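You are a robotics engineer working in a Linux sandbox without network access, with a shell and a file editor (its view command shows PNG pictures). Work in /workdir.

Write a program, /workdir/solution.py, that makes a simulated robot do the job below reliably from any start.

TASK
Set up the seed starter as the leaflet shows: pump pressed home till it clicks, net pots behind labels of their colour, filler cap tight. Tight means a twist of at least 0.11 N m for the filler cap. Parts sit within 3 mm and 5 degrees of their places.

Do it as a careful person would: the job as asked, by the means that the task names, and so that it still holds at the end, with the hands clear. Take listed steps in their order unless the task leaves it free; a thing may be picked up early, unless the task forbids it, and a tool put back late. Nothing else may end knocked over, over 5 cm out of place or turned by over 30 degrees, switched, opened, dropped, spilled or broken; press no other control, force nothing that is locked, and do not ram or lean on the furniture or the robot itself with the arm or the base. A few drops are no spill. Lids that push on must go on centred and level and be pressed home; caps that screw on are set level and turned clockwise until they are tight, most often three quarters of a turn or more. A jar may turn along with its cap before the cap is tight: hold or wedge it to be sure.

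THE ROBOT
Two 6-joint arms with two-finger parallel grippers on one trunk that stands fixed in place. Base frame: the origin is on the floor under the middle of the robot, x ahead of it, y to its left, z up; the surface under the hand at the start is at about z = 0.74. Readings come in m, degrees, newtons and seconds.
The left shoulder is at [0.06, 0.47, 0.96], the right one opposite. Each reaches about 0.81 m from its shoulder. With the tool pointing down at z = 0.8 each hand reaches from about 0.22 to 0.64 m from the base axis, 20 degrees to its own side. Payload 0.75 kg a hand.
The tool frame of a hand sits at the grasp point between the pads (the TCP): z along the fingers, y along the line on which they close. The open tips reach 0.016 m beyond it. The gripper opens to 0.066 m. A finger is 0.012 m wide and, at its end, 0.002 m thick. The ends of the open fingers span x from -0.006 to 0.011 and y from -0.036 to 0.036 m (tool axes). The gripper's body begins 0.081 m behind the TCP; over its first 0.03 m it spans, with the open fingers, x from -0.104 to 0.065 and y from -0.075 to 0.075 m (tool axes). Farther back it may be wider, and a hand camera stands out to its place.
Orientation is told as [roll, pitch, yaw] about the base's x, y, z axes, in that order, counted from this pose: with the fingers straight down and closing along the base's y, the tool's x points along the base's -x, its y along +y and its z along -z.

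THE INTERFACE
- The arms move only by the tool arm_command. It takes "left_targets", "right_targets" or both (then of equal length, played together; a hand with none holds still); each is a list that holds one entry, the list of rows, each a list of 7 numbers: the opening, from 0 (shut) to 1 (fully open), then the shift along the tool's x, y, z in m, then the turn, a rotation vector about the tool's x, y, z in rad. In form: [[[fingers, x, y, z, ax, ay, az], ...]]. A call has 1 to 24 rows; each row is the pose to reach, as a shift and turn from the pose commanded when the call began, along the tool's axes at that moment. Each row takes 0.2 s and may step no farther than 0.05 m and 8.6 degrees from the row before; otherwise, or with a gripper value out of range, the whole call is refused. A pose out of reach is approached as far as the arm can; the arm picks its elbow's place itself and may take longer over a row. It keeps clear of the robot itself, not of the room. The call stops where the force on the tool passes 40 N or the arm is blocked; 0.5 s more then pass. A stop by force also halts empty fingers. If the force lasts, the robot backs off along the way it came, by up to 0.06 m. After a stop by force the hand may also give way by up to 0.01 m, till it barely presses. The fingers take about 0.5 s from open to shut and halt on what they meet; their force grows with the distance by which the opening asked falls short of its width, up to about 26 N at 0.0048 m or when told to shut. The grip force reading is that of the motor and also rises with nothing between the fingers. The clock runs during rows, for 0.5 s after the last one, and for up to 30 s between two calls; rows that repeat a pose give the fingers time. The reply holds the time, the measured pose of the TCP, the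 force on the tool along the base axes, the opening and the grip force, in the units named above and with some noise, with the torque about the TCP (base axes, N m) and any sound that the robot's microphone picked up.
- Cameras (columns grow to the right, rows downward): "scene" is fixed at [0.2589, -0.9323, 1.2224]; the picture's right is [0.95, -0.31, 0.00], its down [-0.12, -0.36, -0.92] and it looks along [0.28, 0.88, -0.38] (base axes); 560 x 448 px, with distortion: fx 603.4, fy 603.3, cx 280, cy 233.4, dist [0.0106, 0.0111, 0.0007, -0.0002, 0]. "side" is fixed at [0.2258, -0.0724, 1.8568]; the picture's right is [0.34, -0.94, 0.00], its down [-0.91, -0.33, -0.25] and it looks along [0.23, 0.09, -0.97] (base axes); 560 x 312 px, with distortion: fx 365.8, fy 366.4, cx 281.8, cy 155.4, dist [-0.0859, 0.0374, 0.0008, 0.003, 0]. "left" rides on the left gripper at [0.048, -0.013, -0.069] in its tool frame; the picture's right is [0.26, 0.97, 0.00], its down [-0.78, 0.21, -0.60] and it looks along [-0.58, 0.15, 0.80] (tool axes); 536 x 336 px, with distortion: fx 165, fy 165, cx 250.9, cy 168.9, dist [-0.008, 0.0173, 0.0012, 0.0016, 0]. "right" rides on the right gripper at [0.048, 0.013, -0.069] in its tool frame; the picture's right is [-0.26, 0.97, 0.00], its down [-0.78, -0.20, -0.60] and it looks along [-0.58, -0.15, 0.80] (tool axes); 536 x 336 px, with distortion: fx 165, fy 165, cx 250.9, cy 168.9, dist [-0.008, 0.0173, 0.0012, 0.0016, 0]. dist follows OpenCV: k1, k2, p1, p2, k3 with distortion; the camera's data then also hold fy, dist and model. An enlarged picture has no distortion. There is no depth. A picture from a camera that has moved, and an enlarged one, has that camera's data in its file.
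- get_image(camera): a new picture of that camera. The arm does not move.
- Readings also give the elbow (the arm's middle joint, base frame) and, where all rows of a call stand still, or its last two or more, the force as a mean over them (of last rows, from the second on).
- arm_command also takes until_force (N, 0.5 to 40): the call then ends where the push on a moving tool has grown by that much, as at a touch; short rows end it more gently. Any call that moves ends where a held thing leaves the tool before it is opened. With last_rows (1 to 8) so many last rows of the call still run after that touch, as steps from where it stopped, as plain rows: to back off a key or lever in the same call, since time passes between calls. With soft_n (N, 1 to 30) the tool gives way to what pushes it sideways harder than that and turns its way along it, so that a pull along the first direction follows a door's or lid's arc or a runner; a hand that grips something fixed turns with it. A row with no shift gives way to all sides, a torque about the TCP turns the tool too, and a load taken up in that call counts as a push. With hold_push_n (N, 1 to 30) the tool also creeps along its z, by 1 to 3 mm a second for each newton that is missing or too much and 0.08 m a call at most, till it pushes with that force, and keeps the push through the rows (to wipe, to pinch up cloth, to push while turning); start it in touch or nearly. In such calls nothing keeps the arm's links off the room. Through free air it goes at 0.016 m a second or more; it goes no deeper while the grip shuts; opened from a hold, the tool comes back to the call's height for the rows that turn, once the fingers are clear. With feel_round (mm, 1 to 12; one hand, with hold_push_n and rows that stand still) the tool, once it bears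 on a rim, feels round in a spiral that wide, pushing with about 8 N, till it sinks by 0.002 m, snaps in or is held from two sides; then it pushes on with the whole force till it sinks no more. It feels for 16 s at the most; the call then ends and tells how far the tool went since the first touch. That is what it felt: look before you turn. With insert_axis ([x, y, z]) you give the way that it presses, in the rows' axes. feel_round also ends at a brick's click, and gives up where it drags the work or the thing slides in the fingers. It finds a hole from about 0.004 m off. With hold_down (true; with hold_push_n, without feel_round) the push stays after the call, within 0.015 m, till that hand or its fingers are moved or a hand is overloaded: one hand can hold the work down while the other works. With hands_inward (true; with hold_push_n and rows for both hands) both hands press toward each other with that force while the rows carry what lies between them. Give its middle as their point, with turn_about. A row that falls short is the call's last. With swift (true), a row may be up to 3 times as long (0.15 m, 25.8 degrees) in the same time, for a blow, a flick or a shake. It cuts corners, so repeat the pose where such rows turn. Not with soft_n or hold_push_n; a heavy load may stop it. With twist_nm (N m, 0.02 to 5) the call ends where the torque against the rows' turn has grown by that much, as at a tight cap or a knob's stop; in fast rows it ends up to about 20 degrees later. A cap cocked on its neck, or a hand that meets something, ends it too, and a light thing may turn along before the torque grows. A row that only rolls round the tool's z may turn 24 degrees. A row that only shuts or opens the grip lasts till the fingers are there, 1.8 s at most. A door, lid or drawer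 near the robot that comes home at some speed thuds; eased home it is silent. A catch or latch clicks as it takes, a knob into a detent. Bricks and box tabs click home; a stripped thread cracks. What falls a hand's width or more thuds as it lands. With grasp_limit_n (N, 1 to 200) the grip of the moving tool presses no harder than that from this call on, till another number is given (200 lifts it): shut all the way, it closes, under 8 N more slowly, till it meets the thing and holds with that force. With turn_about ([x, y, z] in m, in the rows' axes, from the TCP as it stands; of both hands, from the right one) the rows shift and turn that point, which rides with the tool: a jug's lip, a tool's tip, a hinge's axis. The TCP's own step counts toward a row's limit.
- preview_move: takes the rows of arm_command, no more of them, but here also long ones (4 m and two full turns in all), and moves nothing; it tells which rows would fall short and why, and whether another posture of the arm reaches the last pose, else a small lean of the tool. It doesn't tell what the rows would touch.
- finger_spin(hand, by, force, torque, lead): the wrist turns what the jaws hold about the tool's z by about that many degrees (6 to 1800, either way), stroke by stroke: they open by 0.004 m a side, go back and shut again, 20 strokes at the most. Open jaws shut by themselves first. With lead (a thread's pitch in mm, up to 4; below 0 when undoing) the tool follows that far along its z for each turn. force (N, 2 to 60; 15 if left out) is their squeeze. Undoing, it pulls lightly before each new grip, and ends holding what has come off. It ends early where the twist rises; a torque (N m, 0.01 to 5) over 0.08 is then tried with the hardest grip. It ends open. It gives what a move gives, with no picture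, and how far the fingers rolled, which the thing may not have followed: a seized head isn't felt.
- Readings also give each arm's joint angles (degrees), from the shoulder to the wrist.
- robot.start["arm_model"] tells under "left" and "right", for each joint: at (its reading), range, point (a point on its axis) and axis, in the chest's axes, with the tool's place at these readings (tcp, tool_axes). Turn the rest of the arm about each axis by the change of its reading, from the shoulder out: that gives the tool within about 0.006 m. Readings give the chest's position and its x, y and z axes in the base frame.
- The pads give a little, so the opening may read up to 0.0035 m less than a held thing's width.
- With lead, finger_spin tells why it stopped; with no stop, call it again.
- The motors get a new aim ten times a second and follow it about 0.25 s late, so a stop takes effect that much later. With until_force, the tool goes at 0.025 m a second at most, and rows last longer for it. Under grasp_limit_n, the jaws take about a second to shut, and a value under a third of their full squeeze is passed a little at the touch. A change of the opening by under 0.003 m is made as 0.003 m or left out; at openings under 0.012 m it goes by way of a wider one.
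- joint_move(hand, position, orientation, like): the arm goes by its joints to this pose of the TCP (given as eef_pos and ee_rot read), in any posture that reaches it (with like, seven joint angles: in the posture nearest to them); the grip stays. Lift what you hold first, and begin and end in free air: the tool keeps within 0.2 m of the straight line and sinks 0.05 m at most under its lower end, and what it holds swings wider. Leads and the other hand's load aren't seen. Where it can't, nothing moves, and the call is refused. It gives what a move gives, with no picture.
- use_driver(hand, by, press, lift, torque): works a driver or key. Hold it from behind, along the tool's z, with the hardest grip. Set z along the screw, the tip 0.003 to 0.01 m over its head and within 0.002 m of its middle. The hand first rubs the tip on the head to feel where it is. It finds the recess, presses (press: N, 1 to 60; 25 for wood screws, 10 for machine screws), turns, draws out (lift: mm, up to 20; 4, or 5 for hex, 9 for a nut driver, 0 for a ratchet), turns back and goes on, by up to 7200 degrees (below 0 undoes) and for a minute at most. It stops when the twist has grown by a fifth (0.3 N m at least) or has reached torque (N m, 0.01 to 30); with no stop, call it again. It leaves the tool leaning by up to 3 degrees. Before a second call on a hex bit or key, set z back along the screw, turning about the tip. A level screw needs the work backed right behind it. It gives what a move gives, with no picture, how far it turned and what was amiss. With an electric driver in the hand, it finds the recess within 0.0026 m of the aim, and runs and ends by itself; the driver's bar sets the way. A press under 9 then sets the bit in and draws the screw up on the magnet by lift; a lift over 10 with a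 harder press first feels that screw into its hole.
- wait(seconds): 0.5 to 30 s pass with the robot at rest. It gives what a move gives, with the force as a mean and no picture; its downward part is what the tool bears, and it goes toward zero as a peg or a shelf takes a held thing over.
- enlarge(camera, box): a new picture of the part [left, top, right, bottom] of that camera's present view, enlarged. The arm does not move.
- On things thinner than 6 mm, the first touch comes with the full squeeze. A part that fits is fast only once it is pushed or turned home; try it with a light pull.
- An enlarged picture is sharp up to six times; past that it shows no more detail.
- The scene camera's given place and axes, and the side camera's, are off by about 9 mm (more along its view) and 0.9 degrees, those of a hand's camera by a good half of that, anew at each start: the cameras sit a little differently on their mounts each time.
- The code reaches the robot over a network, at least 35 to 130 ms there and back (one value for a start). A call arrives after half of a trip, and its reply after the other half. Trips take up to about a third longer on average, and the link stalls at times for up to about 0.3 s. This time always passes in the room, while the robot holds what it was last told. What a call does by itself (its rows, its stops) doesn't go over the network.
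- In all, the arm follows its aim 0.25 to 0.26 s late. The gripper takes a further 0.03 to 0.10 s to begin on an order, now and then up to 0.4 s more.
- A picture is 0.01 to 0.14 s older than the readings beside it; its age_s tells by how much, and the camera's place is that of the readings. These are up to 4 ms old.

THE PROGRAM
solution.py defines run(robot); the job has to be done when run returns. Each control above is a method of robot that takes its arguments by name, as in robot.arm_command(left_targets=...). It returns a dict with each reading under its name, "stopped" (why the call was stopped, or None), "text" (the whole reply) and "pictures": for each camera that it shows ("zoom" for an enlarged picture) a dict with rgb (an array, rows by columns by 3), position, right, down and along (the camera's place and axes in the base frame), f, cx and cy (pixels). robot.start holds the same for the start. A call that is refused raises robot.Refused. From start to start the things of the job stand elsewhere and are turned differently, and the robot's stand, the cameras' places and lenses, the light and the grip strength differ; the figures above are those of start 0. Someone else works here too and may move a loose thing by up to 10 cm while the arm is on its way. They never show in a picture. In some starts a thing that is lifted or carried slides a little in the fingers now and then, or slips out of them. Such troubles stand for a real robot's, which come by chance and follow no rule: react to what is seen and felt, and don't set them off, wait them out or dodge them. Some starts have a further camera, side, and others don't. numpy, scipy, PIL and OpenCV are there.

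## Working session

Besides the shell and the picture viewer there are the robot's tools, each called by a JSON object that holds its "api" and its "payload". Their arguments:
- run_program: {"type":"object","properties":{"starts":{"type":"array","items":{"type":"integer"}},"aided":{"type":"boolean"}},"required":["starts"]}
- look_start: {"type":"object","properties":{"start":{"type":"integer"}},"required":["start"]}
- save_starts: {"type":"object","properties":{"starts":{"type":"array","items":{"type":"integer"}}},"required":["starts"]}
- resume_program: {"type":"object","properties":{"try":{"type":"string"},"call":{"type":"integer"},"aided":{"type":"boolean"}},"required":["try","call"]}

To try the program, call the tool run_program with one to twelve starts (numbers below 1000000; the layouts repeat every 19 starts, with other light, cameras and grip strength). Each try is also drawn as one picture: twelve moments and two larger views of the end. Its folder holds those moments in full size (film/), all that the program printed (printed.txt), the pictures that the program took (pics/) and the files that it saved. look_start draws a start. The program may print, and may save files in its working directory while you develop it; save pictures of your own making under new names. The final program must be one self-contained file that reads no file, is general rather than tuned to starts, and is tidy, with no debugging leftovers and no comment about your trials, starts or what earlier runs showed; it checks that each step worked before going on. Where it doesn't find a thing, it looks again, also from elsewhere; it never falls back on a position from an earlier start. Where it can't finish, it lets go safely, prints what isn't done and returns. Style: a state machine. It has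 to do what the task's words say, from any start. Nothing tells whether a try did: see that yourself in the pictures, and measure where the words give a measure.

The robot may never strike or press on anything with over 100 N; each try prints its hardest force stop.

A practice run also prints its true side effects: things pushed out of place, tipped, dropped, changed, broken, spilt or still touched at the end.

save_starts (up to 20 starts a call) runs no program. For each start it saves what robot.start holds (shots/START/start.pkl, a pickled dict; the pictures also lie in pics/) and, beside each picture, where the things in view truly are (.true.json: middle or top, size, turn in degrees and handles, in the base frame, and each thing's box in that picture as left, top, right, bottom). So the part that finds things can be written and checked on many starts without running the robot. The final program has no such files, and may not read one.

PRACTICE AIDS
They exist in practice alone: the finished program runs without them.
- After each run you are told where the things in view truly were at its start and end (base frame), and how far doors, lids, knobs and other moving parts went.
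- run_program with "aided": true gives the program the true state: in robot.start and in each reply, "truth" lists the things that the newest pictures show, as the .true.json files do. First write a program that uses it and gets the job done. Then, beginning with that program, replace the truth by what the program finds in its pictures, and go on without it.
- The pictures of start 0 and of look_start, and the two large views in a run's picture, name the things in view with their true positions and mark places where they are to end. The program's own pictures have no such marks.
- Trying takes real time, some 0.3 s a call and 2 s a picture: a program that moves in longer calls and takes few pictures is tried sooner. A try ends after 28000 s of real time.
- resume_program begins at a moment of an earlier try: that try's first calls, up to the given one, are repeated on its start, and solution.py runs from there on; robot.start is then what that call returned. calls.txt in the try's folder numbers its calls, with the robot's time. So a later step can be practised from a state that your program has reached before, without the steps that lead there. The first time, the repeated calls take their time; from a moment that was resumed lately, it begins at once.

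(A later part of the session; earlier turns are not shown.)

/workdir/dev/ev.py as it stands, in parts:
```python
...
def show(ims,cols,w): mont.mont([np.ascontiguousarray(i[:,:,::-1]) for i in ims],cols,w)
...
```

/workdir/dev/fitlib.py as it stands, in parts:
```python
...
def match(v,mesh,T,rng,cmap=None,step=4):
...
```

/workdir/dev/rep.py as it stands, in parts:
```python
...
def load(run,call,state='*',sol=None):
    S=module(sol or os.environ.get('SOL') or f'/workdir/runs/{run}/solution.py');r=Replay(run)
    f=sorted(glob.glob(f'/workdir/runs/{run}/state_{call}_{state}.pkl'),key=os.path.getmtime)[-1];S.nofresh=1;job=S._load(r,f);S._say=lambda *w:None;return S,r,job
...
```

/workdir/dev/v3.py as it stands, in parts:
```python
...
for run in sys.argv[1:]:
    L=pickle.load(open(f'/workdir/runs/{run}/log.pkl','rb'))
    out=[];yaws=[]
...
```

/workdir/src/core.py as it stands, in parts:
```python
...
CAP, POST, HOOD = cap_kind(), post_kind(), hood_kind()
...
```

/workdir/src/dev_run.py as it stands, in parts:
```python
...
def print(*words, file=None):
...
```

{"api": "run_program", "payload": {"starts": [75,79,80,82,90,91,76,83], "aided": true}}

```text
start 75: the program ran to its end; ended at 1406 s after 901 calls; force stops 0; side effects: none; picture: runs/024_start75/film.png
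truly, at the start (base frame, m): seed starter tank middle [0.577, -0.04, 0.791], turned -90.0 degrees; grow deck middle [0.447, -0.012, 0.756], turned -90.0 degrees; green net pot middle [0.527, 0.203, 0.77], turned -72.0 degrees; peat cone middle [0.67, 0.172, 0.772], turned -46.0 degrees; sprouting dome middle [0.437, -0.17, 0.767], turned 8.0 degrees; purple net pot middle [0.51, 0.29, 0.77], turned -90.0 degrees; peat cone middle [0.635, 0.271, 0.772], turned -119.0 degrees; sprouting dome middle [0.433, -0.356, 0.767], turned -160.0 degrees; orange net pot middle [0.51, 0.14, 0.77], turned -90.0 degrees; peat cone middle [0.536, 0.362, 0.764], turned 128.0 degrees; sprouting dome middle [0.322, -0.045, 0.759], turned 147.0 degrees; lamp post middle [0.525, -0.22, 0.819], turned -90.0 degrees; lamp hood middle [0.63, -0.448, 0.758], turned -134.0 degrees; water pump middle [0.435, 0.135, 0.771], turned -90.0 degrees; filler cap middle [0.417, 0.225, 0.756], turned 162.0 degrees; green potting mat middle [0.545, -0.04, 0.751], turned -90.0 degrees
truly, at the end (base frame, m): seed starter tank middle [0.31, -0.002, 0.783], turned -91.0 degrees; grow deck middle [0.294, 0.007, 0.81], turned 88.0 degrees; green net pot middle [0.527, 0.203, 0.77], turned -72.0 degrees; peat cone middle [0.67, 0.172, 0.772], turned -46.0 degrees; sprouting dome middle [0.54, -0.34, 0.767], turned -37.0 degrees; purple net pot middle [0.51, 0.29, 0.77], turned -90.0 degrees; peat cone middle [0.635, 0.271, 0.772], turned -119.0 degrees; sprouting dome middle [0.433, -0.356, 0.767], turned -160.0 degrees; orange net pot middle [0.51, 0.14, 0.77], turned -90.0 degrees; peat cone middle [0.536, 0.362, 0.764], turned 128.0 degrees; sprouting dome middle [0.44, -0.26, 0.767], turned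 101.0 degrees; lamp post middle [0.525, -0.22, 0.819], turned -90.0 degrees; lamp hood middle [0.629, -0.448, 0.758], turned -134.0 degrees; water pump middle [0.287, -0.034, 0.771], turned 76.0 degrees; filler cap middle [0.417, 0.225, 0.756], turned 162.0 degrees

start 79: the program ran to its end; ended at 1922 s after 1294 calls; force stops 0; side effects: none; picture: runs/024_start79/film.png
truly, at the start (base frame, m): seed starter tank middle [0.609, -0.052, 0.791], turned -84.0 degrees; grow deck middle [0.35, 0.007, 0.754], turned -151.0 degrees; green net pot middle [0.51, 0.215, 0.77], turned -90.0 degrees; peat cone middle [0.647, 0.139, 0.772], turned -17.0 degrees; sprouting dome middle [0.294, -0.137, 0.759], turned 100.0 degrees; purple net pot middle [0.51, 0.29, 0.77], turned -90.0 degrees; peat cone middle [0.44, 0.378, 0.752], turned 0.0 degrees; sprouting dome middle [0.438, -0.176, 0.767], turned -137.0 degrees; orange net pot middle [0.51, 0.14, 0.77], turned -90.0 degrees; peat cone middle [0.65, 0.217, 0.772], turned -35.0 degrees; sprouting dome middle [0.412, -0.393, 0.767], turned -96.0 degrees; lamp post middle [0.525, -0.22, 0.819], turned -90.0 degrees; lamp hood middle [0.631, -0.406, 0.759], turned -100.0 degrees; water pump middle [0.418, 0.141, 0.763], turned -5.0 degrees; filler cap middle [0.435, 0.225, 0.756], turned -90.0 degrees; green potting mat middle [0.545, -0.04, 0.751], turned -90.0 degrees
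truly, at the end (base frame, m): seed starter tank middle [0.304, 0.003, 0.783], turned -89.0 degrees; grow deck middle [0.282, 0.003, 0.804], turned 91.0 degrees; green net pot middle [0.281, 0.066, 0.803], turned -11.0 degrees; peat cone middle [0.28, 0.001, 0.808], turned -121.0 degrees; sprouting dome middle [0.281, 0.066, 0.832], turned 55.0 degrees; purple net pot middle [0.281, 0.002, 0.803], turned 168.0 degrees; peat cone middle [0.282, 0.067, 0.808], turned 109.0 degrees; sprouting dome middle [0.281, 0.002, 0.832], turned -41.0 degrees; orange net pot middle [0.283, -0.061, 0.803], turned -91.0 degrees; peat cone middle [0.283, -0.062, 0.808], turned 125.0 degrees; sprouting dome middle [0.283, -0.061, 0.832], turned -63.0 degrees; lamp post middle [0.345, 0.004, 0.873], turned -89.0 degrees; lamp hood middle [0.302, 0.002, 0.929], turned -89.0 degrees; water pump middle [0.282, -0.029, 0.771], turned 81.0 degrees; filler cap middle [0.34, 0.092, 0.81], turned 114.0 degrees

start 80: the program ran to its end; ended at 2906 s after 1803 calls; force stops 0; side effects: none; picture: runs/024_start80/film.png
truly, at the start (base frame, m): seed starter tank middle [0.573, 0.012, 0.791], turned -90.0 degrees; grow deck middle [0.436, 0.013, 0.756], turned -90.0 degrees; green net pot middle [0.507, 0.267, 0.77], turned -90.0 degrees; peat cone middle [0.686, 0.224, 0.772], turned 92.0 degrees; sprouting dome middle [0.304, 0.037, 0.759], turned 78.0 degrees; purple net pot middle [0.502, 0.378, 0.77], turned -127.0 degrees; peat cone middle [0.622, 0.368, 0.772], turned -170.0 degrees; sprouting dome middle [0.411, -0.219, 0.767], turned -92.0 degrees; orange net pot middle [0.507, 0.192, 0.77], turned -90.0 degrees; peat cone middle [0.623, 0.317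, 0.772], turned 21.0 degrees; sprouting dome middle [0.435, -0.358, 0.767], turned -100.0 degrees; lamp post middle [0.52, -0.168, 0.819], turned -90.0 degrees; lamp hood middle [0.601, -0.362, 0.759], turned -52.0 degrees; water pump middle [0.432, 0.188, 0.771], turned -90.0 degrees; filler cap middle [0.412, 0.294, 0.756], turned -108.0 degrees; green potting mat middle [0.541, 0.012, 0.751], turned -90.0 degrees
truly, at the end (base frame, m): seed starter tank middle [0.307, -0.005, 0.783], turned -90.0 degrees; grow deck middle [0.285, -0.068, 0.809], turned 90.0 degrees; green net pot middle [0.287, 0.06, 0.769], turned -151.0 degrees; peat cone middle [0.284, -0.004, 0.81], turned -80.0 degrees; sprouting dome middle [0.319, -0.263, 0.759], turned 169.0 degrees; purple net pot middle [0.285, -0.004, 0.805], turned 21.0 degrees; peat cone middle [0.621, 0.368, 0.772], turned -170.0 degrees; sprouting dome middle [0.411, -0.219, 0.767], turned -92.0 degrees; orange net pot middle [0.284, -0.068, 0.808], turned -57.0 degrees; peat cone middle [0.285, -0.066, 0.812], turned 42.0 degrees; sprouting dome middle [0.435, -0.358, 0.767], turned -100.0 degrees; lamp post middle [0.52, -0.168, 0.819], turned -90.0 degrees; lamp hood middle [0.6, -0.362, 0.759], turned -52.0 degrees; water pump middle [0.285, -0.037, 0.771], turned 93.0 degrees; filler cap middle [0.412, 0.294, 0.756], turned -108.0 degrees

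start 82: the program ran to its end; ended at 1683 s after 1022 calls; force stops 0; side effects: none; picture: runs/024_start82/film.png
truly, at the start (base frame, m): seed starter tank middle [0.577, 0.06, 0.791], turned -90.0 degrees; grow deck middle [0.44, 0.06, 0.756], turned -90.0 degrees; green net pot middle [0.51, 0.315, 0.77], turned -90.0 degrees; peat cone middle [0.688, 0.247, 0.772], turned -161.0 degrees; sprouting dome middle [0.332, 0.008, 0.759], turned 4.0 degrees; purple net pot middle [0.51, 0.39, 0.77], turned -90.0 degrees; peat cone middle [0.619, 0.301, 0.772], turned 80.0 degrees; sprouting dome middle [0.44, -0.2, 0.767], turned -90.0 degrees; orange net pot middle [0.51, 0.24, 0.77], turned -90.0 degrees; peat cone middle [0.65, 0.428, 0.772], turned 87.0 degrees; sprouting dome middle [0.24, -0.045, 0.759], turned 87.0 degrees; lamp post middle [0.525, -0.12, 0.819], turned -90.0 degrees; lamp hood middle [0.418, -0.357, 0.757], turned -144.0 degrees; water pump middle [0.443, 0.262, 0.763], turned 131.0 degrees; filler cap middle [0.435, 0.325, 0.756], turned -90.0 degrees; green potting mat middle [0.545, 0.06, 0.751], turned -90.0 degrees
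truly, at the end (base frame, m): seed starter tank middle [0.308, 0.008, 0.783], turned -89.0 degrees; grow deck middle [0.292, -0.002, 0.81], turned 92.0 degrees; green net pot middle [0.51, 0.315, 0.77], turned -90.0 degrees; peat cone middle [0.688, 0.247, 0.772], turned -161.0 degrees; sprouting dome middle [0.303, -0.215, 0.759], turned 117.0 degrees; purple net pot middle [0.51, 0.39, 0.77], turned -90.0 degrees; peat cone middle [0.619, 0.301, 0.772], turned 80.0 degrees; sprouting dome middle [0.44, -0.2, 0.767], turned -90.0 degrees; orange net pot middle [0.51, 0.24, 0.77], turned -90.0 degrees; peat cone middle [0.65, 0.428, 0.772], turned 87.0 degrees; sprouting dome middle [0.542, -0.212, 0.767], turned 41.0 degrees; lamp post middle [0.525, -0.12, 0.819], turned -90.0 degrees; lamp hood middle [0.417, -0.357, 0.757], turned -144.0 degrees; water pump middle [0.287, -0.025, 0.771], turned 130.0 degrees; filler cap middle [0.435, 0.325, 0.756], turned -90.0 degrees

start 90: the program ran to its end; ended at 1184 s after 833 calls; force stops 0; side effects: none; picture: runs/024_start90/film.png
truly, at the start (base frame, m): seed starter tank middle [0.554, 0.039, 0.791], turned 158.0 degrees; grow deck middle [0.326, 0.154, 0.748], turned -93.0 degrees; green net pot middle [0.574, 0.268, 0.77], turned 57.0 degrees; peat cone middle [0.579, -0.105, 0.772], turned 11.0 degrees; sprouting dome middle [0.504, -0.118, 0.767], turned 23.0 degrees; purple net pot middle [0.56, 0.34, 0.77], turned -90.0 degrees; peat cone middle [0.596, 0.412, 0.764], turned -149.0 degrees; sprouting dome middle [0.374, -0.329, 0.759], turned -77.0 degrees; orange net pot middle [0.56, 0.19, 0.77], turned -90.0 degrees; peat cone middle [0.679, 0.366, 0.772], turned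 141.0 degrees; sprouting dome middle [0.272, -0.156, 0.759], turned -129.0 degrees; lamp post middle [0.575, -0.17, 0.819], turned -90.0 degrees; lamp hood middle [0.534, -0.325, 0.759], turned 96.0 degrees; water pump middle [0.485, 0.185, 0.771], turned -90.0 degrees; filler cap middle [0.485, 0.275, 0.756], turned -90.0 degrees; green potting mat middle [0.595, 0.01, 0.751], turned -90.0 degrees
truly, at the end (base frame, m): seed starter tank middle [0.316, 0.02, 0.783], turned 91.0 degrees; grow deck middle [0.338, 0.013, 0.808], turned -88.0 degrees; green net pot middle [0.573, 0.268, 0.77], turned 57.0 degrees; peat cone middle [0.579, -0.105, 0.772], turned 11.0 degrees; sprouting dome middle [0.504, -0.118, 0.767], turned 23.0 degrees; purple net pot middle [0.559, 0.34, 0.77], turned -90.0 degrees; peat cone middle [0.596, 0.412, 0.764], turned -149.0 degrees; sprouting dome middle [0.374, -0.329, 0.759], turned -77.0 degrees; orange net pot middle [0.559, 0.19, 0.77], turned -90.0 degrees; peat cone middle [0.678, 0.366, 0.772], turned 141.0 degrees; sprouting dome middle [0.272, -0.156, 0.759], turned -129.0 degrees; lamp post middle [0.575, -0.17, 0.819], turned -90.0 degrees; lamp hood middle [0.534, -0.325, 0.759], turned 96.0 degrees; water pump middle [0.338, 0.053, 0.771], turned -100.0 degrees; filler cap middle [0.484, 0.275, 0.756], turned -90.0 degrees

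start 91: the program ran to its end; ended at 2958 s after 1954 calls; force stops 0; side effects: none; picture: runs/024_start91/film.png
truly, at the start (base frame, m): seed starter tank middle [0.577, 0.06, 0.791], turned -90.0 degrees; grow deck middle [0.396, 0.137, 0.756], turned 168.0 degrees; green net pot middle [0.491, 0.296, 0.77], turned 84.0 degrees; peat cone middle [0.563, 0.24, 0.772], turned -67.0 degrees; sprouting dome middle [0.307, 0.042, 0.759], turned -22.0 degrees; purple net pot middle [0.51, 0.39, 0.77], turned -90.0 degrees; peat cone middle [0.672, 0.34, 0.772], turned -97.0 degrees; sprouting dome middle [0.306, -0.076, 0.759], turned 34.0 degrees; orange net pot middle [0.51, 0.24, 0.77], turned -90.0 degrees; peat cone middle [0.683, 0.284, 0.772], turned -85.0 degrees; sprouting dome middle [0.385, -0.32, 0.764], turned 7.0 degrees; lamp post middle [0.525, -0.12, 0.819], turned -90.0 degrees; lamp hood middle [0.549, -0.321, 0.761], turned -3.0 degrees; water pump middle [0.435, 0.235, 0.771], turned -90.0 degrees; filler cap middle [0.435, 0.325, 0.756], turned -90.0 degrees; green potting mat middle [0.545, 0.06, 0.751], turned -90.0 degrees
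truly, at the end (base frame, m): seed starter tank middle [0.313, 0.007, 0.783], turned -88.0 degrees; grow deck middle [0.291, 0.006, 0.804], turned -89.0 degrees; green net pot middle [0.288, 0.069, 0.803], turned 177.0 degrees; peat cone middle [0.288, 0.067, 0.808], turned -30.0 degrees; sprouting dome middle [0.288, 0.069, 0.832], turned -151.0 degrees; purple net pot middle [0.29, 0.006, 0.803], turned 179.0 degrees; peat cone middle [0.292, -0.057, 0.808], turned -122.0 degrees; sprouting dome middle [0.29, 0.006, 0.832], turned -34.0 degrees; orange net pot middle [0.292, -0.058, 0.803], turned -169.0 degrees; peat cone middle [0.291, 0.008, 0.808], turned 175.0 degrees; sprouting dome middle [0.293, -0.058, 0.832], turned -87.0 degrees; lamp post middle [0.357, 0.008, 0.873], turned -88.0 degrees; lamp hood middle [0.504, -0.042, 0.761], turned -70.0 degrees; water pump middle [0.292, -0.026, 0.771], turned 74.0 degrees; filler cap middle [0.348, 0.096, 0.81], turned -91.0 degrees

start 76: the program ran to its end; ended at 1641 s after 1069 calls; force stops 0; side effects: none; picture: runs/024_start76/film.png
truly, at the start (base frame, m): seed starter tank middle [0.577, -0.04, 0.791], turned -90.0 degrees; grow deck middle [0.44, -0.04, 0.756], turned -90.0 degrees; green net pot middle [0.51, 0.215, 0.77], turned -90.0 degrees; peat cone middle [0.66, 0.12, 0.772], turned -112.0 degrees; sprouting dome middle [0.255, -0.226, 0.759], turned -157.0 degrees; purple net pot middle [0.498, 0.295, 0.77], turned -123.0 degrees; peat cone middle [0.456, 0.362, 0.764], turned 35.0 degrees; sprouting dome middle [0.297, -0.13, 0.759], turned -33.0 degrees; orange net pot middle [0.504, 0.156, 0.77], turned -5.0 degrees; peat cone middle [0.585, 0.327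, 0.772], turned 133.0 degrees; sprouting dome middle [0.468, -0.262, 0.767], turned -84.0 degrees; lamp post middle [0.525, -0.22, 0.819], turned -90.0 degrees; lamp hood middle [0.589, -0.38, 0.759], turned 72.0 degrees; water pump middle [0.435, 0.135, 0.771], turned -90.0 degrees; filler cap middle [0.435, 0.225, 0.756], turned -90.0 degrees; green potting mat middle [0.545, -0.04, 0.751], turned -90.0 degrees
truly, at the end (base frame, m): seed starter tank middle [0.301, 0.002, 0.783], turned -89.0 degrees; grow deck middle [0.336, -0.4, 0.748], turned -60.0 degrees; green net pot middle [0.51, 0.215, 0.77], turned -90.0 degrees; peat cone middle [0.66, 0.12, 0.772], turned -112.0 degrees; sprouting dome middle [0.255, -0.226, 0.759], turned -157.0 degrees; purple net pot middle [0.498, 0.295, 0.77], turned -123.0 degrees; peat cone middle [0.456, 0.362, 0.764], turned 35.0 degrees; sprouting dome middle [0.437, -0.36, 0.767], turned -45.0 degrees; orange net pot middle [0.504, 0.156, 0.77], turned -5.0 degrees; peat cone middle [0.585, 0.327, 0.772], turned 133.0 degrees; sprouting dome middle [0.467, -0.262, 0.767], turned -84.0 degrees; lamp post middle [0.524, -0.22, 0.819], turned -90.0 degrees; lamp hood middle [0.589, -0.38, 0.759], turned 72.0 degrees; water pump middle [0.318, -0.094, 0.76], turned 18.0 degrees; filler cap middle [0.435, 0.225, 0.756], turned -90.0 degrees

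start 83: the program ran to its end; ended at 1741 s after 1255 calls; force stops 0; side effects: none; picture: runs/024_start83/film.png
truly, at the start (base frame, m): seed starter tank middle [0.579, -0.013, 0.791], turned 174.0 degrees; grow deck middle [0.346, -0.041, 0.753], turned -52.0 degrees; green net pot middle [0.51, 0.215, 0.77], turned -90.0 degrees; peat cone middle [0.673, -0.157, 0.772], turned 52.0 degrees; sprouting dome middle [0.304, -0.194, 0.759], turned 62.0 degrees; purple net pot middle [0.51, 0.29, 0.77], turned -90.0 degrees; peat cone middle [0.624, 0.196, 0.772], turned 156.0 degrees; sprouting dome middle [0.303, -0.291, 0.759], turned -36.0 degrees; orange net pot middle [0.506, 0.152, 0.77], turned -60.0 degrees; peat cone middle [0.607, 0.381, 0.752], turned -5.0 degrees; sprouting dome middle [0.302, -0.398, 0.759], turned -4.0 degrees; lamp post middle [0.525, -0.22, 0.819], turned -90.0 degrees; lamp hood middle [0.617, -0.398, 0.759], turned -59.0 degrees; water pump middle [0.435, 0.135, 0.771], turned -90.0 degrees; filler cap middle [0.435, 0.225, 0.756], turned -90.0 degrees; green potting mat middle [0.545, -0.04, 0.751], turned -90.0 degrees
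truly, at the end (base frame, m): seed starter tank middle [0.307, -0.007, 0.783], turned 98.0 degrees; grow deck middle [0.33, -0.004, 0.804], turned -82.0 degrees; green net pot middle [0.339, -0.067, 0.803], turned -64.0 degrees; peat cone middle [0.34, -0.066, 0.808], turned 150.0 degrees; sprouting dome middle [0.339, -0.066, 0.832], turned 110.0 degrees; purple net pot middle [0.33, -0.004, 0.803], turned 9.0 degrees; peat cone middle [0.33, -0.004, 0.808], turned 77.0 degrees; sprouting dome middle [0.33, -0.004, 0.832], turned -137.0 degrees; orange net pot middle [0.321, 0.06, 0.803], turned -11.0 degrees; peat cone middle [0.321, 0.061, 0.808], turned 86.0 degrees; sprouting dome middle [0.32, 0.06, 0.832], turned -99.0 degrees; lamp post middle [0.525, -0.22, 0.819], turned -90.0 degrees; lamp hood middle [0.617, -0.398, 0.759], turned -59.0 degrees; water pump middle [0.325, 0.028, 0.771], turned -93.0 degrees; filler cap middle [0.418, -0.278, 0.756], turned 1.0 degrees
```

```bash
cd /workdir; for r in runs/024_*; do echo "== $r"; awk '/^#/{n=$1} /DROPPED|GIVEN|TROUBLE/{print n,$0}' $r/trace.txt | grep -v "carry: dropped" | sed 's/  */ /g; s/TROUBLE //' | cut -c1-100; done
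```

```text
== runs/024_start75
#252 DROPPED deck at [ -0. -20. 92.]
#309 find_tank: the tank was not found
#380 find_tank: the tank was not found
#451 find_tank: the tank was not found
#520 find_tank: the tank was not found
#593 find_tank: the tank was not found
#665 find_tank: the tank was not found
#735 find_tank: the tank was not found
#808 find_tank: the tank was not found
#880 find_tank: the tank was not found
#899 Not fitted: deck, green net pot, purple net pot, orange net pot, peat cone, peat cone, peat con
== runs/024_start76
#192 DROPPED pump at [ 35. -20. 117.]
#283 pick: the fingers shut to 0 mm instead of 13
#385 pick: the fingers shut to 0 mm instead of 13
#485 pick: the pump is not where it was
#575 pick: the fingers shut to 0 mm instead of 13
#676 pick: the fingers shut to 0 mm instead of 13
#774 pick: the pump is not where it was
#863 pick: the fingers shut to 0 mm instead of 13
#964 pick: the pump is not where it was
#1053 pick: the fingers shut to 0 mm instead of 13
#1062 Not fitted: pump, deck, green net pot, purple net pot, orange net pot, peat cone, peat cone, p
== runs/024_start79
#248 DROPPED pump at [-61. 61. 150.]
#507 DROPPED orange net pot at [ 73. -23. 168.]
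#702 DROPPED peat cone at [ 62. 4. 162.]
#835 DROPPED dome at [-70. -21. 176.]
#1292 The seed starter is set up.
== runs/024_start80
#232 DROPPED deck at [-31. 8. 153.]
#406 check: the green net pot is not seen in its place
#566 search: the green net pot was not found
#566 GIVEN UP green net pot
#633 check: the purple net pot does not sit well
#705 check: the orange net pot does not sit well
#744 check: the orange net pot does not sit well
#780 check: the orange net pot does not sit well
#880 check: the orange net pot does not sit well
#917 check: the orange net pot does not sit well
#954 check: the orange net pot does not sit well
#1054 check: the orange net pot does not sit well
#1124 check: the peat cone does not sit well
#1161 check: the peat cone does not sit well
#1250 check: the peat cone does not sit well
#1290 check: the peat cone does not sit well
#1328 check: the peat cone does not sit well
#1429 check: the peat cone does not sit well
#1470 check: the peat cone does not sit well
#1508 check: the peat cone does not sit well
#1610 check: the peat cone does not sit well
#1647 check: the peat cone does not sit well
#1687 check: the peat cone does not sit well
#1789 check: the peat cone does not sit well
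#1800 Not fitted: peat cone, dome, dome, filler cap, lamp post, lamp hood
== runs/024_start82
#280 DROPPED deck at [ 3. -21. 105.]
#336 find_tank: the tank was not seen well enough
#424 find_tank: the tank was not seen well enough
#510 find_tank: the tank was not found
#581 find_tank: the tank was not seen well enough
#670 find_tank: the tank was not found
#739 find_tank: the tank was not seen well enough
#827 find_tank: the tank was not seen well enough
#915 find_tank: the tank was not seen well enough
#1001 find_tank: the tank was not found
#1020 Not fitted: deck, green net pot, purple net pot, orange net pot, peat cone, peat cone, peat co
== runs/024_start83
#431 DROPPED dome at [-60. -25. 162.]
#523 check: the dome does not sit well
#672 fit: the filler cap does not go in
#710 fit: the filler cap does not go in
#742 fit: the filler cap does not go in
#849 fit: the filler cap does not go in
#890 fit: the filler cap does not go in
#930 fit: the filler cap does not go in
#1037 fit: the filler cap does not go in
#1069 fit: the filler cap does not go in
#1097 fit: the filler cap does not go in
#1207 fit: the filler cap does not go in
#1242 Not fitted: filler cap, lamp post, lamp hood
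== runs/024_start90
#217 DROPPED deck at [ -2. -20. 93.]
#271 find_tank: the tank was not found
#338 find_tank: the tank was not found
#407 find_tank: the tank was not found
#474 find_tank: the tank was not found
#541 find_tank: the tank was not found
#610 find_tank: the tank was not found
#677 find_tank: the tank was not found
#744 find_tank: the tank was not found
#813 find_tank: the tank was not found
#831 Not fitted: deck, green net pot, purple net pot, orange net pot, peat cone, peat cone, peat con
== runs/024_start91
#142 pick: the dome is not where it was
#327 DROPPED deck at [-93. 50. 134.]
#634 DROPPED dome at [-68. -19. 176.]
#1021 DROPPED lamp hood at [ 38. 39. 286.]
#1134 pick: the fingers met something on their way to a grip
#1232 pick: the fingers shut to 5 mm instead of 22
#1333 pick: the fingers shut to 0 mm instead of 22
#1435 pick: the fingers shut to 5 mm instead of 22
#1532 pick: the fingers shut to 0 mm instead of 22
#1650 pick: the fingers met something on their way to a grip
#1745 pick: the fingers met something on their way to a grip
#1841 pick: the fingers shut to 5 mm instead of 22
#1945 pick: the fingers met something on their way to a grip
#1950 Not fitted: lamp hood
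```

```bash
cd /workdir; dev/tw 024_start83 645 712 110 | head -70
```

```text
#649 t969 plan filler cap 
#649 t969 carry filler cap right lean 44 w34 cost 15.0
     sight #653 filler cap m0.86 s0.71 t0.97 [-0.3  0.6 -0.2] [1.7 1.  0. ]
     grasp True [0.3 0.  0.6] [-0.  2. -0.] w 32.0
#653 t980 put_down filler cap 
     lower to -0.5  -> [-0.3 -0.1  0.5] [-2.3, -0.8, 1.1]  
#659 t988 plan filler cap 
#659 t988 pick filler cap right lean 0 w34 cost 2.6
     sight #662 filler cap m0.89 s1.00 t1.00 [-0.5  0.7  0.5] [ 0.2 -0.   0.2]
     sight #668 filler cap m0.88 s0.66 t1.00 [ 0.2 -0.1  0.5] [ 0.1  0.4 -0.2]
     grasp True [-0.2 -0.1 -0.5] [-0.1  0.4  0.2] w 32.0
#669 t1001 plan filler cap 
#669 t1001 carry filler cap right lean 0 w34 cost 1.4
     sight #672 filler cap m0.89 s0.66 t0.99 [ 0.2  0.  -0.5] [-0.4  0.5  0. ]
     grasp True [-0.2 -0.1  0.5] [ 0.2  0.6 -0. ] w 32.0
#672 t1006 fit filler cap 
     sight #673 tank m0.91 s0.26 t0.74 [-0.2  0.  -0.3] [-0.   0.2  0.1]
     sight #673 tank m0.89 s0.27 t0.74 [-0.2  0.  -0.3] [-0.   0.1  0. ]
     lower to 3.0  -> [ 1.9  0.1 11.2] [-1.8, -3.4, 15.3]  
     lower to 3.0  -> [ 3.   0.9 11.2] [-2.1, -3.7, 14.3]  
     lower to 3.0  -> [ 1.   2.5 11.3] [-1.2, -2.6, 14.3]  
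     lower to 3.0  -> [-0.2 -0.4 11.4] [-2.8, -4.4, 13.7]  
     lower to 3.0  -> [ 1.9  3.1 11.1] [-1.4, -2.6, 14.2]  
     lower to 3.0  -> [-0.1  1.6 11.2] [-1.0, -1.6, 14.7]  
     lower to 3.0  -> [ 2.  -1.2 10.9] [-2.7, -4.1, 14.5]  
  TROUBLE fit: the filler cap does not go in
#704 t1039 retry filler cap 
#707 t1043 plan filler cap 
#707 t1043 carry filler cap right lean 1 w34 cost 1.2
     sight #710 filler cap m0.87 s0.66 t0.99 [-0.1 -0.   0.1] [-0.6  0.5 -0. ]
     grasp True [ 0.1  0.  -0.1] [0.3 0.7 0. ] w 32.0
#710 t1046 fit filler cap 
     sight #711 tank m0.89 s0.30 t0.77 [-0.1  0.2 -0.4] [-0.2  0.1  0.1]
     sight #711 tank m0.89 s0.29 t0.77 [-0.2  0.1 -0.1] [-0.   0.   0.1]
     lower to 3.0  -> [ 0.8  0.2 10.9] [-2.9, -4.6, 15.7]  
     lower to 3.0  -> [ 3.5  1.1 10.8] [-2.9, -2.5, 16.1]  
     lower to 3.0  -> [ 0.5  3.  10.9] [-2.9, -2.8, 13.6]  
     lower to 3.0  -> [ 0.6 -0.2 10.8] [-2.9, -3.2, 17.2]  
     lower to 3.0  -> [ 3.4  3.  10.9] [-1.0, -2.1, 15.0]  
     lower to 3.0  -> [-1.6  0.9 10.8] [-2.2, -4.8, 17.0]  
     lower to 3.0  -> [ 2.8  0.3 10.8] [-1.5, -2.3, 16.2]  
  TROUBLE fit: the filler cap does not go in
```

```bash
cd /workdir; dev/tw 024_start83 610 649 110 | grep -v "sight" | head -30; cd dev; ./L rep.py 024_start83 662 668 672 673; python3 - <<'E'
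import pickle
L=pickle.load(open('/workdir/runs/024_start83/log.pkl','rb'))
last=None
for i,c in enumerate([(0,0,L['start'])]+L['calls']):
    for t in c[2].get('truth') or []:
        if t['name']=='filler cap':
            s=(t['centre'],t['tilt'])
            if s!=last and i<680: print(i,s,end='; ')
            last=s
E
```

```text
#611 t903 secure dome 
#614 t906 check dome 
     TRUE sprouting dome [ 64.5 -22.2  92. ] yaw 163 tilt 0 | believed [ 64.2 -22.3  91.2]
#616 t908 next_part dome 
#616 t908 plan filler cap 
#616 t908 pick filler cap left lean 44 w34 cost 32.8
     grasp True [-0.3  0.   0.9] [ 0.   0.1 -0. ] w 33.0
#628 t930 plan filler cap 
#628 t930 carry filler cap left lean 45 w34 cost 29.5
     grasp True [-0.4 -0.   0.4] [ 0.  -0.8 -0.1] w 33.0
#632 t939 put_down filler cap 
     lower to -0.5  -> [ 0.8 -1.7  0.5] [4.3, -3.4, -2.0]  
#638 t947 plan filler cap 
#638 t947 pick filler cap right lean 46 w34 cost 18.1
     grasp True [0.  0.1 0.4] [-0.1  0.5  0.2] w 32.0
#649 t969 plan filler cap 
#649 t969 carry filler cap right lean 44 w34 cost 15.0
     grasp True [0.3 0.  0.6] [-0.  2. -0.] w 32.0
0 ([0.435, 0.225, 0.756], 0); 626 ([0.435, 0.224, 0.756], 0); 628 ([0.436, 0.224, 0.781], 0); 629 ([0.451, 0.025, 0.826], 89); 630 ([0.437, 0.003, 0.791], 90); 631 ([0.437, 0.002, 0.791], 90); 633 ([0.437, -0.005, 0.767], 89); 634 ([0.438, 0.003, 0.766], 89); 635 ([0.438, 0.003, 0.766], 90); 636 ([0.445, 0.003, 0.765], 90); 646 ([0.446, 0.004, 0.766], 90); 649 ([0.446, 0.004, 0.79], 90); 650 ([0.492, -0.184, 0.938], 122); 651 ([0.421, -0.296, 0.783], 179); 654 ([0.42, -0.298, 0.766], 179); 655 ([0.418, -0.298, 0.757], 180); 656 ([0.417, -0.297, 0.758], 180); 657 ([0.417, -0.297, 0.756], 180); 669 ([0.416, -0.297, 0.78], 180); 670 ([0.282, -0.1, 0.84], 180);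 674 ([0.283, -0.098, 0.824], 179); 675 ([0.283, -0.099, 0.822], 179); 676 ([0.283, -0.099, 0.824], 179); 677 ([0.283, -0.1, 0.823], 179); 679 ([0.283, -0.099, 0.82], 180); 
```

View /workdir/tmp/x.png

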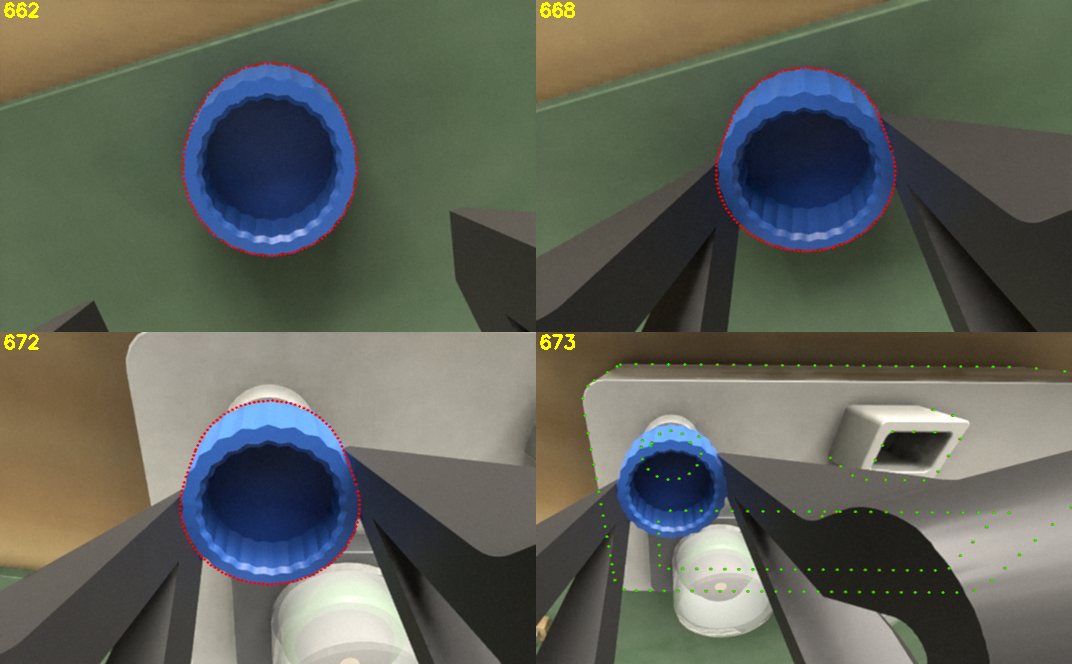

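```bash
cd /workdir; sed -n 1,118p src/m2*.py; cat src/m6*.py
```

```text
# -------------------------------------------------------------------------------- shapes

def section(half_x, half_y, radius, z, x=0.0, y=0.0, corners=32):
    """A level rounded rectangle, as a ring of points."""
    angle = full_turn(corners) + np.pi / corners
    way = np.c_[np.cos(angle), np.sin(angle)]
    reach = radius if radius >= max(half_x, half_y) else radius / np.cos(np.pi / corners)
    flat = np.sign(way) * [half_x - radius, half_y - radius] + reach * way + [x, y]
    return np.c_[flat, np.full(corners, z)] * MM


def lathe(profile, x=0.0, y=0.0):
    return [section(radius, radius, radius, z, x, y) for radius, z in profile]


def loft(profile, x=0.0, y=0.0, corners=32):
    return [section(*level, x, y, corners) for level in profile]


def closed(rings):
    return [0 * rings[0] + rings[0].mean(0), *rings, 0 * rings[-1] + rings[-1].mean(0)]


class Mesh:
    """Surfaces through rings of points, and the edges of them that a camera sees."""

    def __init__(self, surfaces, painted=()):
        vertices, faces, edges = [], [], []
        first = face = 0
        for rings in surfaces:
            count = len(rings[0])
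            this = np.arange(count)
            after = (this + 1) % count
            for level, ring in enumerate(rings[:-1]):
                low, high = first + level * count, first + (level + 1) * count
                faces.append(np.c_[low + this, low + after, high + after, high + this])
                edges.append(np.c_[low + after, high + after, face + this, face + after, 0 * this])
                if level:
                    drawn = 0 * this + any(ring is line for line in painted)
                    edges.append(np.c_[low + this, low + after, face - count + this, face + this, drawn])
                face += count
            vertices += rings
            first += len(rings) * count
        self.vertices, self.edges = np.vstack(vertices), np.vstack(edges)
        self.quads = self.vertices[np.vstack(faces)]
        self.middles = self.quads.mean(1)
        self.normals = unit(np.cross(self.quads[:, 2] - self.quads[:, 0], self.quads[:, 3] - self.quads[:, 1]))
        self.centre = (self.vertices.min(0) + self.vertices.max(0)) / 2
        self.radius = length(self.vertices - self.centre).max()

    def facing(self, eye):
        return np.einsum("ij,ij->i", eye - self.middles, self.normals) > 0

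    def hides(self, eye, points):
        """Which of the points lie behind the mesh as seen from the eye."""
        rays, distance = unit(points - eye), length(points - eye)
        hidden = length(np.cross(rays, self.centre - eye)) < self.radius
        if hidden.any():
            front = self.facing(eye)
            quads, normals = self.quads[front] - eye, self.normals[front]
            sides = np.cross(quads, np.roll(quads, -1, 1)).reshape(-1, 3)
            inside = (rays[hidden] @ sides.T).reshape(hidden.sum(), -1, 4).max(2) <= 1e-12
            depth = np.einsum("ij,ij->i", self.middles[front] - eye, normals)
            depth = depth / np.minimum(rays[hidden] @ normals.T, -1e-9)
            hidden[hidden] = (inside & (depth < distance[hidden, None] - 0.7 * MM)).any(1)
        return hidden

    def outline(self, eye, spacing):
        """Points on the visible outline, that far apart in angle, and their outward normals."""
        front = self.facing(eye)
        one, other = front[self.edges[:, 2]], front[self.edges[:, 3]]
        seen = (one != other) | (one & (self.edges[:, 4] > 0))
        edges = self.edges[seen]
        start, span = self.vertices[edges[:, 0]], self.vertices[edges[:, 1]] - self.vertices[edges[:, 0]]
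        ray = start + span / 2 - eye
        steps = length(np.cross(span, ray)) / length(ray) ** 2 / spacing
        before = np.r_[0, np.cumsum(steps)]
        place = np.arange(0.5, before[-1], max(1, before[-1] / 900))
        index = np.searchsorted(before, place) - 1
        points = start[index] + span[index] * ((place - before[index]) / steps[index])[:, None]
        normals = unit(np.cross(span[index], points - eye))
        inner = self.middles[np.where(other[seen], edges[:, 3], edges[:, 2])[index]]
        normals *= np.sign(np.einsum("ij,ij->i", points - inner, normals))[:, None]
        clear = ~self.hides(eye, points + 0.1 * MM * normals)
        return points[clear], normals[clear]


def block(half_x, half_y, radius, bottom, top, x=0.0, y=0.0):
    """An upright prism with rounded corners: its middle, half sizes and corner radius."""
    return np.array([x, y, (bottom + top) / 2, half_x, half_y, (top - bottom) / 2, radius]) * MM


def rod(radius, bottom, top, x=0.0, y=0.0):
    return block(radius, radius, radius, bottom, top, x, y)


def block_distance(solid, points):
    """The signed distance of points from a block, both in the same frame."""
    beyond = np.abs(points - solid[:3]) - solid[3:6]
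    x, y, z = beyond[..., X] + solid[6], beyond[..., Y] + solid[6], beyond[..., Z]
    flat = np.hypot(np.maximum(x, 0), np.maximum(y, 0)) + np.minimum(np.maximum(x, y), 0) - solid[6]
    return np.hypot(np.maximum(flat, 0), np.maximum(z, 0)) + np.minimum(np.maximum(flat, z), 0)


def block_points(solids, spacing):
    """Points spread over the surfaces of blocks."""
    found = []
    for solid in solids:
        points = grid(*[np.linspace(-half, half, int(2 * half / spacing) + 2) for half in solid[3:6]])
        points = points[(np.abs(points) > solid[3:6] - 1e-6).any(1)]
        core = np.clip(points[:, :2], solid[6] - solid[3:5], solid[3:5] - solid[6])
        rim = points[:, :2] - core
        points[:, :2] = core + unit(rim) * np.minimum(length(rim), solid[6])[:, None]
        found.append(points + solid[:3])
    return np.vstack(found)


def finger_rings(side, opening, swell=0.0, levels=None):
# ------------------------------------------------------------------------------ pictures

GAZE = np.arctan(0.56)
HUE_GAIN = 3.0
# Each colour's log(red / green) and log(blue / green) under white light, and how far they scatter.
COLOURS = {"mat": (-0.19, -0.21, 0.04), "wood": (0.17, -0.31, 0.04), "pale": (0.0, -0.01, 0.085),
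           "brown": (0.17, -0.13, 0.04), "blue": (-0.48, 0.56, 0.17), "green": (-0.69, -0.76, 0.2),
           "purple": (0.44, 0.79, 0.2), "orange": (0.55, -0.95, 0.22)}


class View:
    """An enlarged picture from a hand camera, with the arm's state when it was taken."""

    def __init__(self, arm, picture):
        self.arm, self.joints, self.width = arm, arm.joints, arm.width
        self.load = [(arm.held.kind.mesh, inverse(arm.mount()) @ arm.hold)] if arm.held else []
        self.rgb, self.focal = picture["rgb"], picture["f"]
        self.centre = np.array([picture["cx"], picture["cy"]]) - 0.5
        self.fields = {}

    @property
    def pose(self):
        return self.arm.camera(self.joints)

    def pixels(self, seen):
        """Where points of the camera's frame fall in the picture."""
        return seen[..., :2] / np.maximum(seen[..., 2:], 5 * MM) * self.focal + self.centre

    def homography(self, height):
        """The map from the cells over the table, at a height, to the picture."""
        camera = inverse(self.pose)
        plane = np.c_[camera[:3, Y] * CELL, camera[:3, X] * CELL, apply(camera, CELLS[0, 0] + height * UP)]
        return np.array([[self.focal, 0, self.centre[0]], [0, self.focal, self.centre[1]], [0, 0, 1]]) @ plane

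    def paint(self, mask, mesh, seen, value):
        """Fills in the silhouette of a mesh whose pose in the camera's frame is given."""
        quads = apply(seen, mesh.quads[mesh.facing(inverse(seen)[:3, 3])])
        for quad in np.clip(self.pixels(quads[quads[..., Z].max(1) > 5 * MM]), -9000, 9000):
            cv2.fillConvexPoly(mask, np.round(quad).astype(np.int32), value)
        return mask

    def blurred(self, blur):
        return cv2.GaussianBlur(self.rgb.astype(np.float32), (0, 0), blur)

    @cached_property
    def image(self):
        return self.blurred(0.8)

    @cached_property
    def clear(self):
        """1 where the picture is not covered by the fingers, else 0."""
        mask = np.zeros(self.rgb.shape[:2], np.uint8)
        mask[3:-3, 3:-3] = 1
        self.paint(mask, finger_mesh(self.width, 1.3), inverse(self.arm.mount()), 0)
        return cv2.erode(mask, np.ones((3, 3))).astype(np.float32)

    def chroma(self):
        level = np.log(self.blurred(1.3) + 4)
        return level[..., ::2] - level[..., 1:2]

    @cached_property
    def colours(self):
        """The index of each pixel's colour."""
        red, blue = np.moveaxis(self.chroma() - np.float32(self.arm.colour_cast), -1, 0)
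        return np.argmin([((red - r) ** 2 + (blue - b) ** 2) / (2 * scatter ** 2) + np.float32(2 * np.log(scatter))
                          for r, b, scatter in COLOURS.values()], 0).astype(np.uint8)

    def shows(self, names):
        return np.float32([name in names for name in COLOURS])[self.colours]

    def structure(self, blur):
        """The products xx, yy and xy of the picture's slopes."""
        image = self.blurred(blur)
        across, down = (emphasised(cv2.Sobel(image, cv2.CV_32F, *way) / 8, image) for way in ((1, 0), (0, 1)))
        return [np.einsum("ijk,ijk->ij", a, b) for a, b in ((across, across), (down, down), (across, down))]

    @cached_property
    def faint(self):
        """The slope of an edge that just stands out from the picture's grain."""
        xx, yy, _ = self.structure(0.8)
        return float(np.sqrt(8 * np.percentile((xx + yy)[::3, ::3], 35) + 1))

    def orientation(self, blur):
        """The way of the edges at each pixel, as a vector of twice their angle that is shorter for faint ones."""
        blur = 0.8 * 1.5 ** max(0, round(np.log(blur / 0.8) / np.log(1.5)))
        if blur not in self.fields:
            xx, yy, xy = self.structure(blur)
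            self.fields = {blur: np.dstack([xx - yy, 2 * xy]) / (xx + yy + (0.8 * self.faint / blur) ** 2)[..., None]}
        return self.fields[blur]


def emphasised(change, colour):
    """A change of colour with its change of hue made larger, as shadows and shading leave the hue alone."""
    way = unit(colour + 8)
    return HUE_GAIN * change + (1 - HUE_GAIN) * np.einsum("...k,...k->...", change, way)[..., None] * way


def sample(image, pixels):
    """The image's values at an array of pixels with two leading axes."""
    return cv2.remap(image, pixels.astype(np.float32), None, cv2.INTER_LINEAR)


def colour_cast(views):
    """The shift of chroma that best brings the two commonest colours, mat and wood, to their own."""
    chroma = np.vstack([view.chroma()[::4, ::4][view.clear[::4, ::4] > 0] for view in views])
    counts = cv2.GaussianBlur(np.histogram2d(*chroma.T, 200, [(-1, 1)] * 2)[0], (0, 0), 2)
    casts = grid(*[np.arange(-40, 41)] * 2)
    mat, wood = (counts[tuple((casts + np.round(np.multiply(COLOURS[name][:2], 100)).astype(int) + 100).T)]
                 for name in ("mat", "wood"))
    return (casts[np.argmax(mat * wood)] + 0.5) / 100


def snap(arm, point, field):
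    """A picture around a point, high enough to show a field of that size there."""
    if arm.restless:
        arm.pause()
    size, focal, centre = arm.lens
    seen = apply(inverse(arm.camera()), point)
    depth = max(seen[Z], 0.02)
    half = size / 2 * np.clip(field * focal / depth / size[1], 1 / 6, 0.75)
    middle = np.clip(seen[:2] / depth * focal + centre, half, size - half)
    box = np.round(np.r_[middle - half, middle + half]).astype(int).tolist()
    return View(arm, arm.robot.enlarge(camera=arm.side, box=box)["pictures"]["zoom"])


def viewpoints(arm, point, distances):
    """Joint angles from which the camera has a point clear of the fingers, and the ways from it to the camera."""
    distance, bearing, slant, roll = grid(distances, full_turn(16), np.array([8, 20, 32, 44, 56]) * DEG,
                                          full_turn(16)).T
    frames = shift(point) @ about(Z, bearing) @ about(Y, slant) @ about(Z, roll) @ shift(np.outer(distance, UP))
    joints = arm.solve(frames @ about(X, np.pi - GAZE) @ inverse(arm.mount()))
    usable = strain(joints) < 3
    return joints[usable], frames[usable, :3, Z]


def visit(world, arm, joints, cost, margin=25 * MM):
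    """Moves to the cheapest of the given postures that has room and a way to it; tells whether there was one."""
    order = np.argsort(cost)
    for first in range(0, min(len(order), 240), 24):
        batch = joints[order[first:first + 24]]
        for goal in batch[world.room(arm, batch) > margin][:3]:
            if world.route(arm, goal) is not None:
                world.travel(arm, goal)
                return True
    return False


def journey(arm, joints):
    """A cost for the length of the way to each posture."""
    return length((joints - arm.joints) * [1.5, 1.5, 1, 0.6, 0.6, 0.4])
```

```bash
cd /workdir/dev; cat > pics.py <<'E'
"""pics.py RUN:call ... : the picture at or after each call -> tmp/x.png"""
import sys,pickle,cv2,rep
ims=[]
for a in sys.argv[1:]:
    run,c=a.split(':');c=int(c);L=pickle.load(open(f'/workdir/runs/{run}/log.pkl','rb'))
    while 'zoom' not in L['calls'][c-1][2]['pictures']: c+=1
    im=cv2.imdecode(L['calls'][c-1][2]['pictures']['zoom']['rgb'],1);cv2.putText(im,f'{run[-2:]}:{c}',(3,16),0,.6,(255,255,0),2);ims.append(im)
rep.show(ims,3 if len(ims)!=4 else 2,400)
E
./L pics.py 024_start75:307 024_start82:334 024_start90:268 024_start80:290 024_start76:284 024_start91:1135
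```

```text
(no output)
```

View /workdir/tmp/x.png

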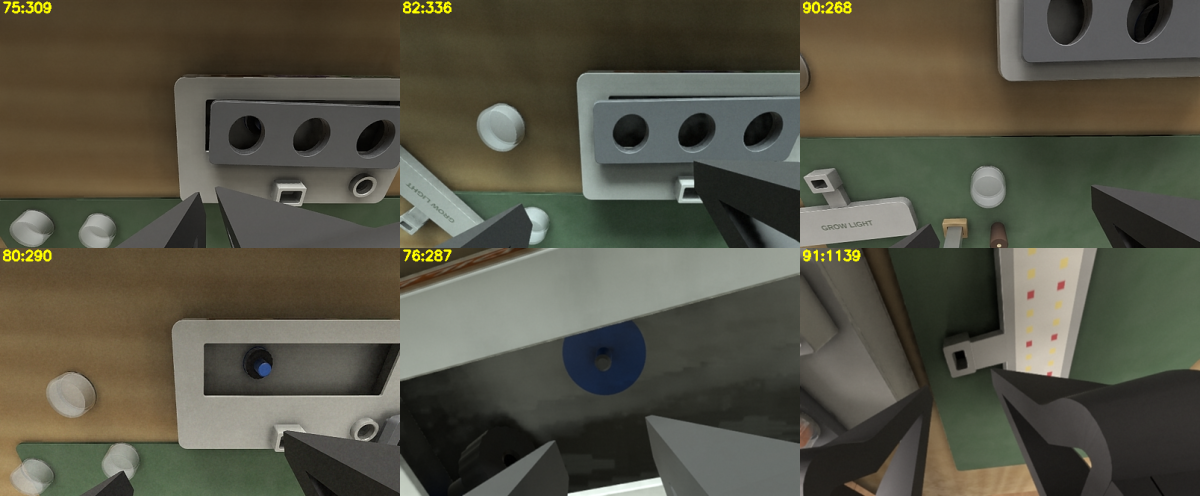

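```bash
cd /workdir
python3 - <<'E'
import glob,re,numpy as np
for f in sorted(glob.glob('/workdir/runs/02[1234]_*/trace.txt')):
    st=None;out=[]
    for l in open(f):
        if l[0]=='#': st=l.split()
        m=re.match(r'\s+grasp (\w+) \[(.*?)\] \[(.*?)\] w (.*)',l)
        if m and st[2]=='carry':
            a=np.array(m[2].split(),float);b=np.array(m[3].split(),float)
            if np.linalg.norm(a)>2.6 or np.linalg.norm(b)>4.5: out.append(f"{st[0]} {st[-7] if 0 else ' '.join(st[3:-6])} {a} {b}")
        if 'left the tool' in l: out.append(f"{st[0]} SLIP {' '.join(st[3:-6])}")
    if out: print(f.split('/')[3],*out,sep='\n   ')
E
```

```text
021_start32
   #172 SLIP deck
021_start33
   #342 purple net pot [ 2.1 -0.5 -3.1] [3.  2.5 0.3]
022_start44
   #148 dome [ 0.2  0.1 -0.4] [ 0.2 -5.3 -0.1]
   #237 SLIP pump
022_start48
   #512 peat cone [-0.5 -0.3  3.8] [-0.5  8.  -0.2]
   #544 dome [-2.2 -0.1  3.1] [-0.4  0.8 -0.3]
   #789 lamp post [-2.5 -0.1  2.8] [0.3 5.3 0.4]
022_start50
   #245 pump [ 1.7 -0.1 -2.4] [-0.3 -2.4  0.4]
   #744 lamp post [-1.5 -0.4  2.1] [ 1.1 -0.9  1.2]
022_start54
   #827 lamp post [-1.9 -0.6  1.9] [ 0.1  0.4 -0.5]
023_start57
   #591 SLIP dome
   #954 lamp hood [1.  0.  6.5] [ 2.3  0.3 -0.5]
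023_start59
   #124 SLIP deck
   #576 dome [ 0.3 -0.1  3. ] [-0.9 -2.5 -0.1]
023_start61
   #340 peat cone [ 1.4 -0.  -2.4] [ 0.4 -3.8  0.1]
   #725 SLIP lamp hood
   #829 SLIP lamp hood
023_start68
   #116 SLIP deck
023_start71
   #214 deck [ 0.6 -0.   5.5] [ 0.1 -0.2 -0. ]
   #248 green net pot [2.4 0.  4.5] [-0.3  8.   0. ]
   #278 SLIP purple net pot
   #634 filler cap [-0.1 -0.   4.8] [ 0.1  0.6 -0.2]
023_start72
   #350 SLIP deck
   #729 filler cap [-0.1  0.2  4. ] [ 0.7 -1.   0.2]
   #871 lamp post [-1.9 -1.1  1.6] [ 0.8 -0.3  2.1]
024_start79
   #804 peat cone [ 3.3 -0.1 -1.1] [0.1 5.9 0.3]
024_start83
   #844 filler cap [0.6 0.1 3.3] [-0.2  0.4 -0. ]
```

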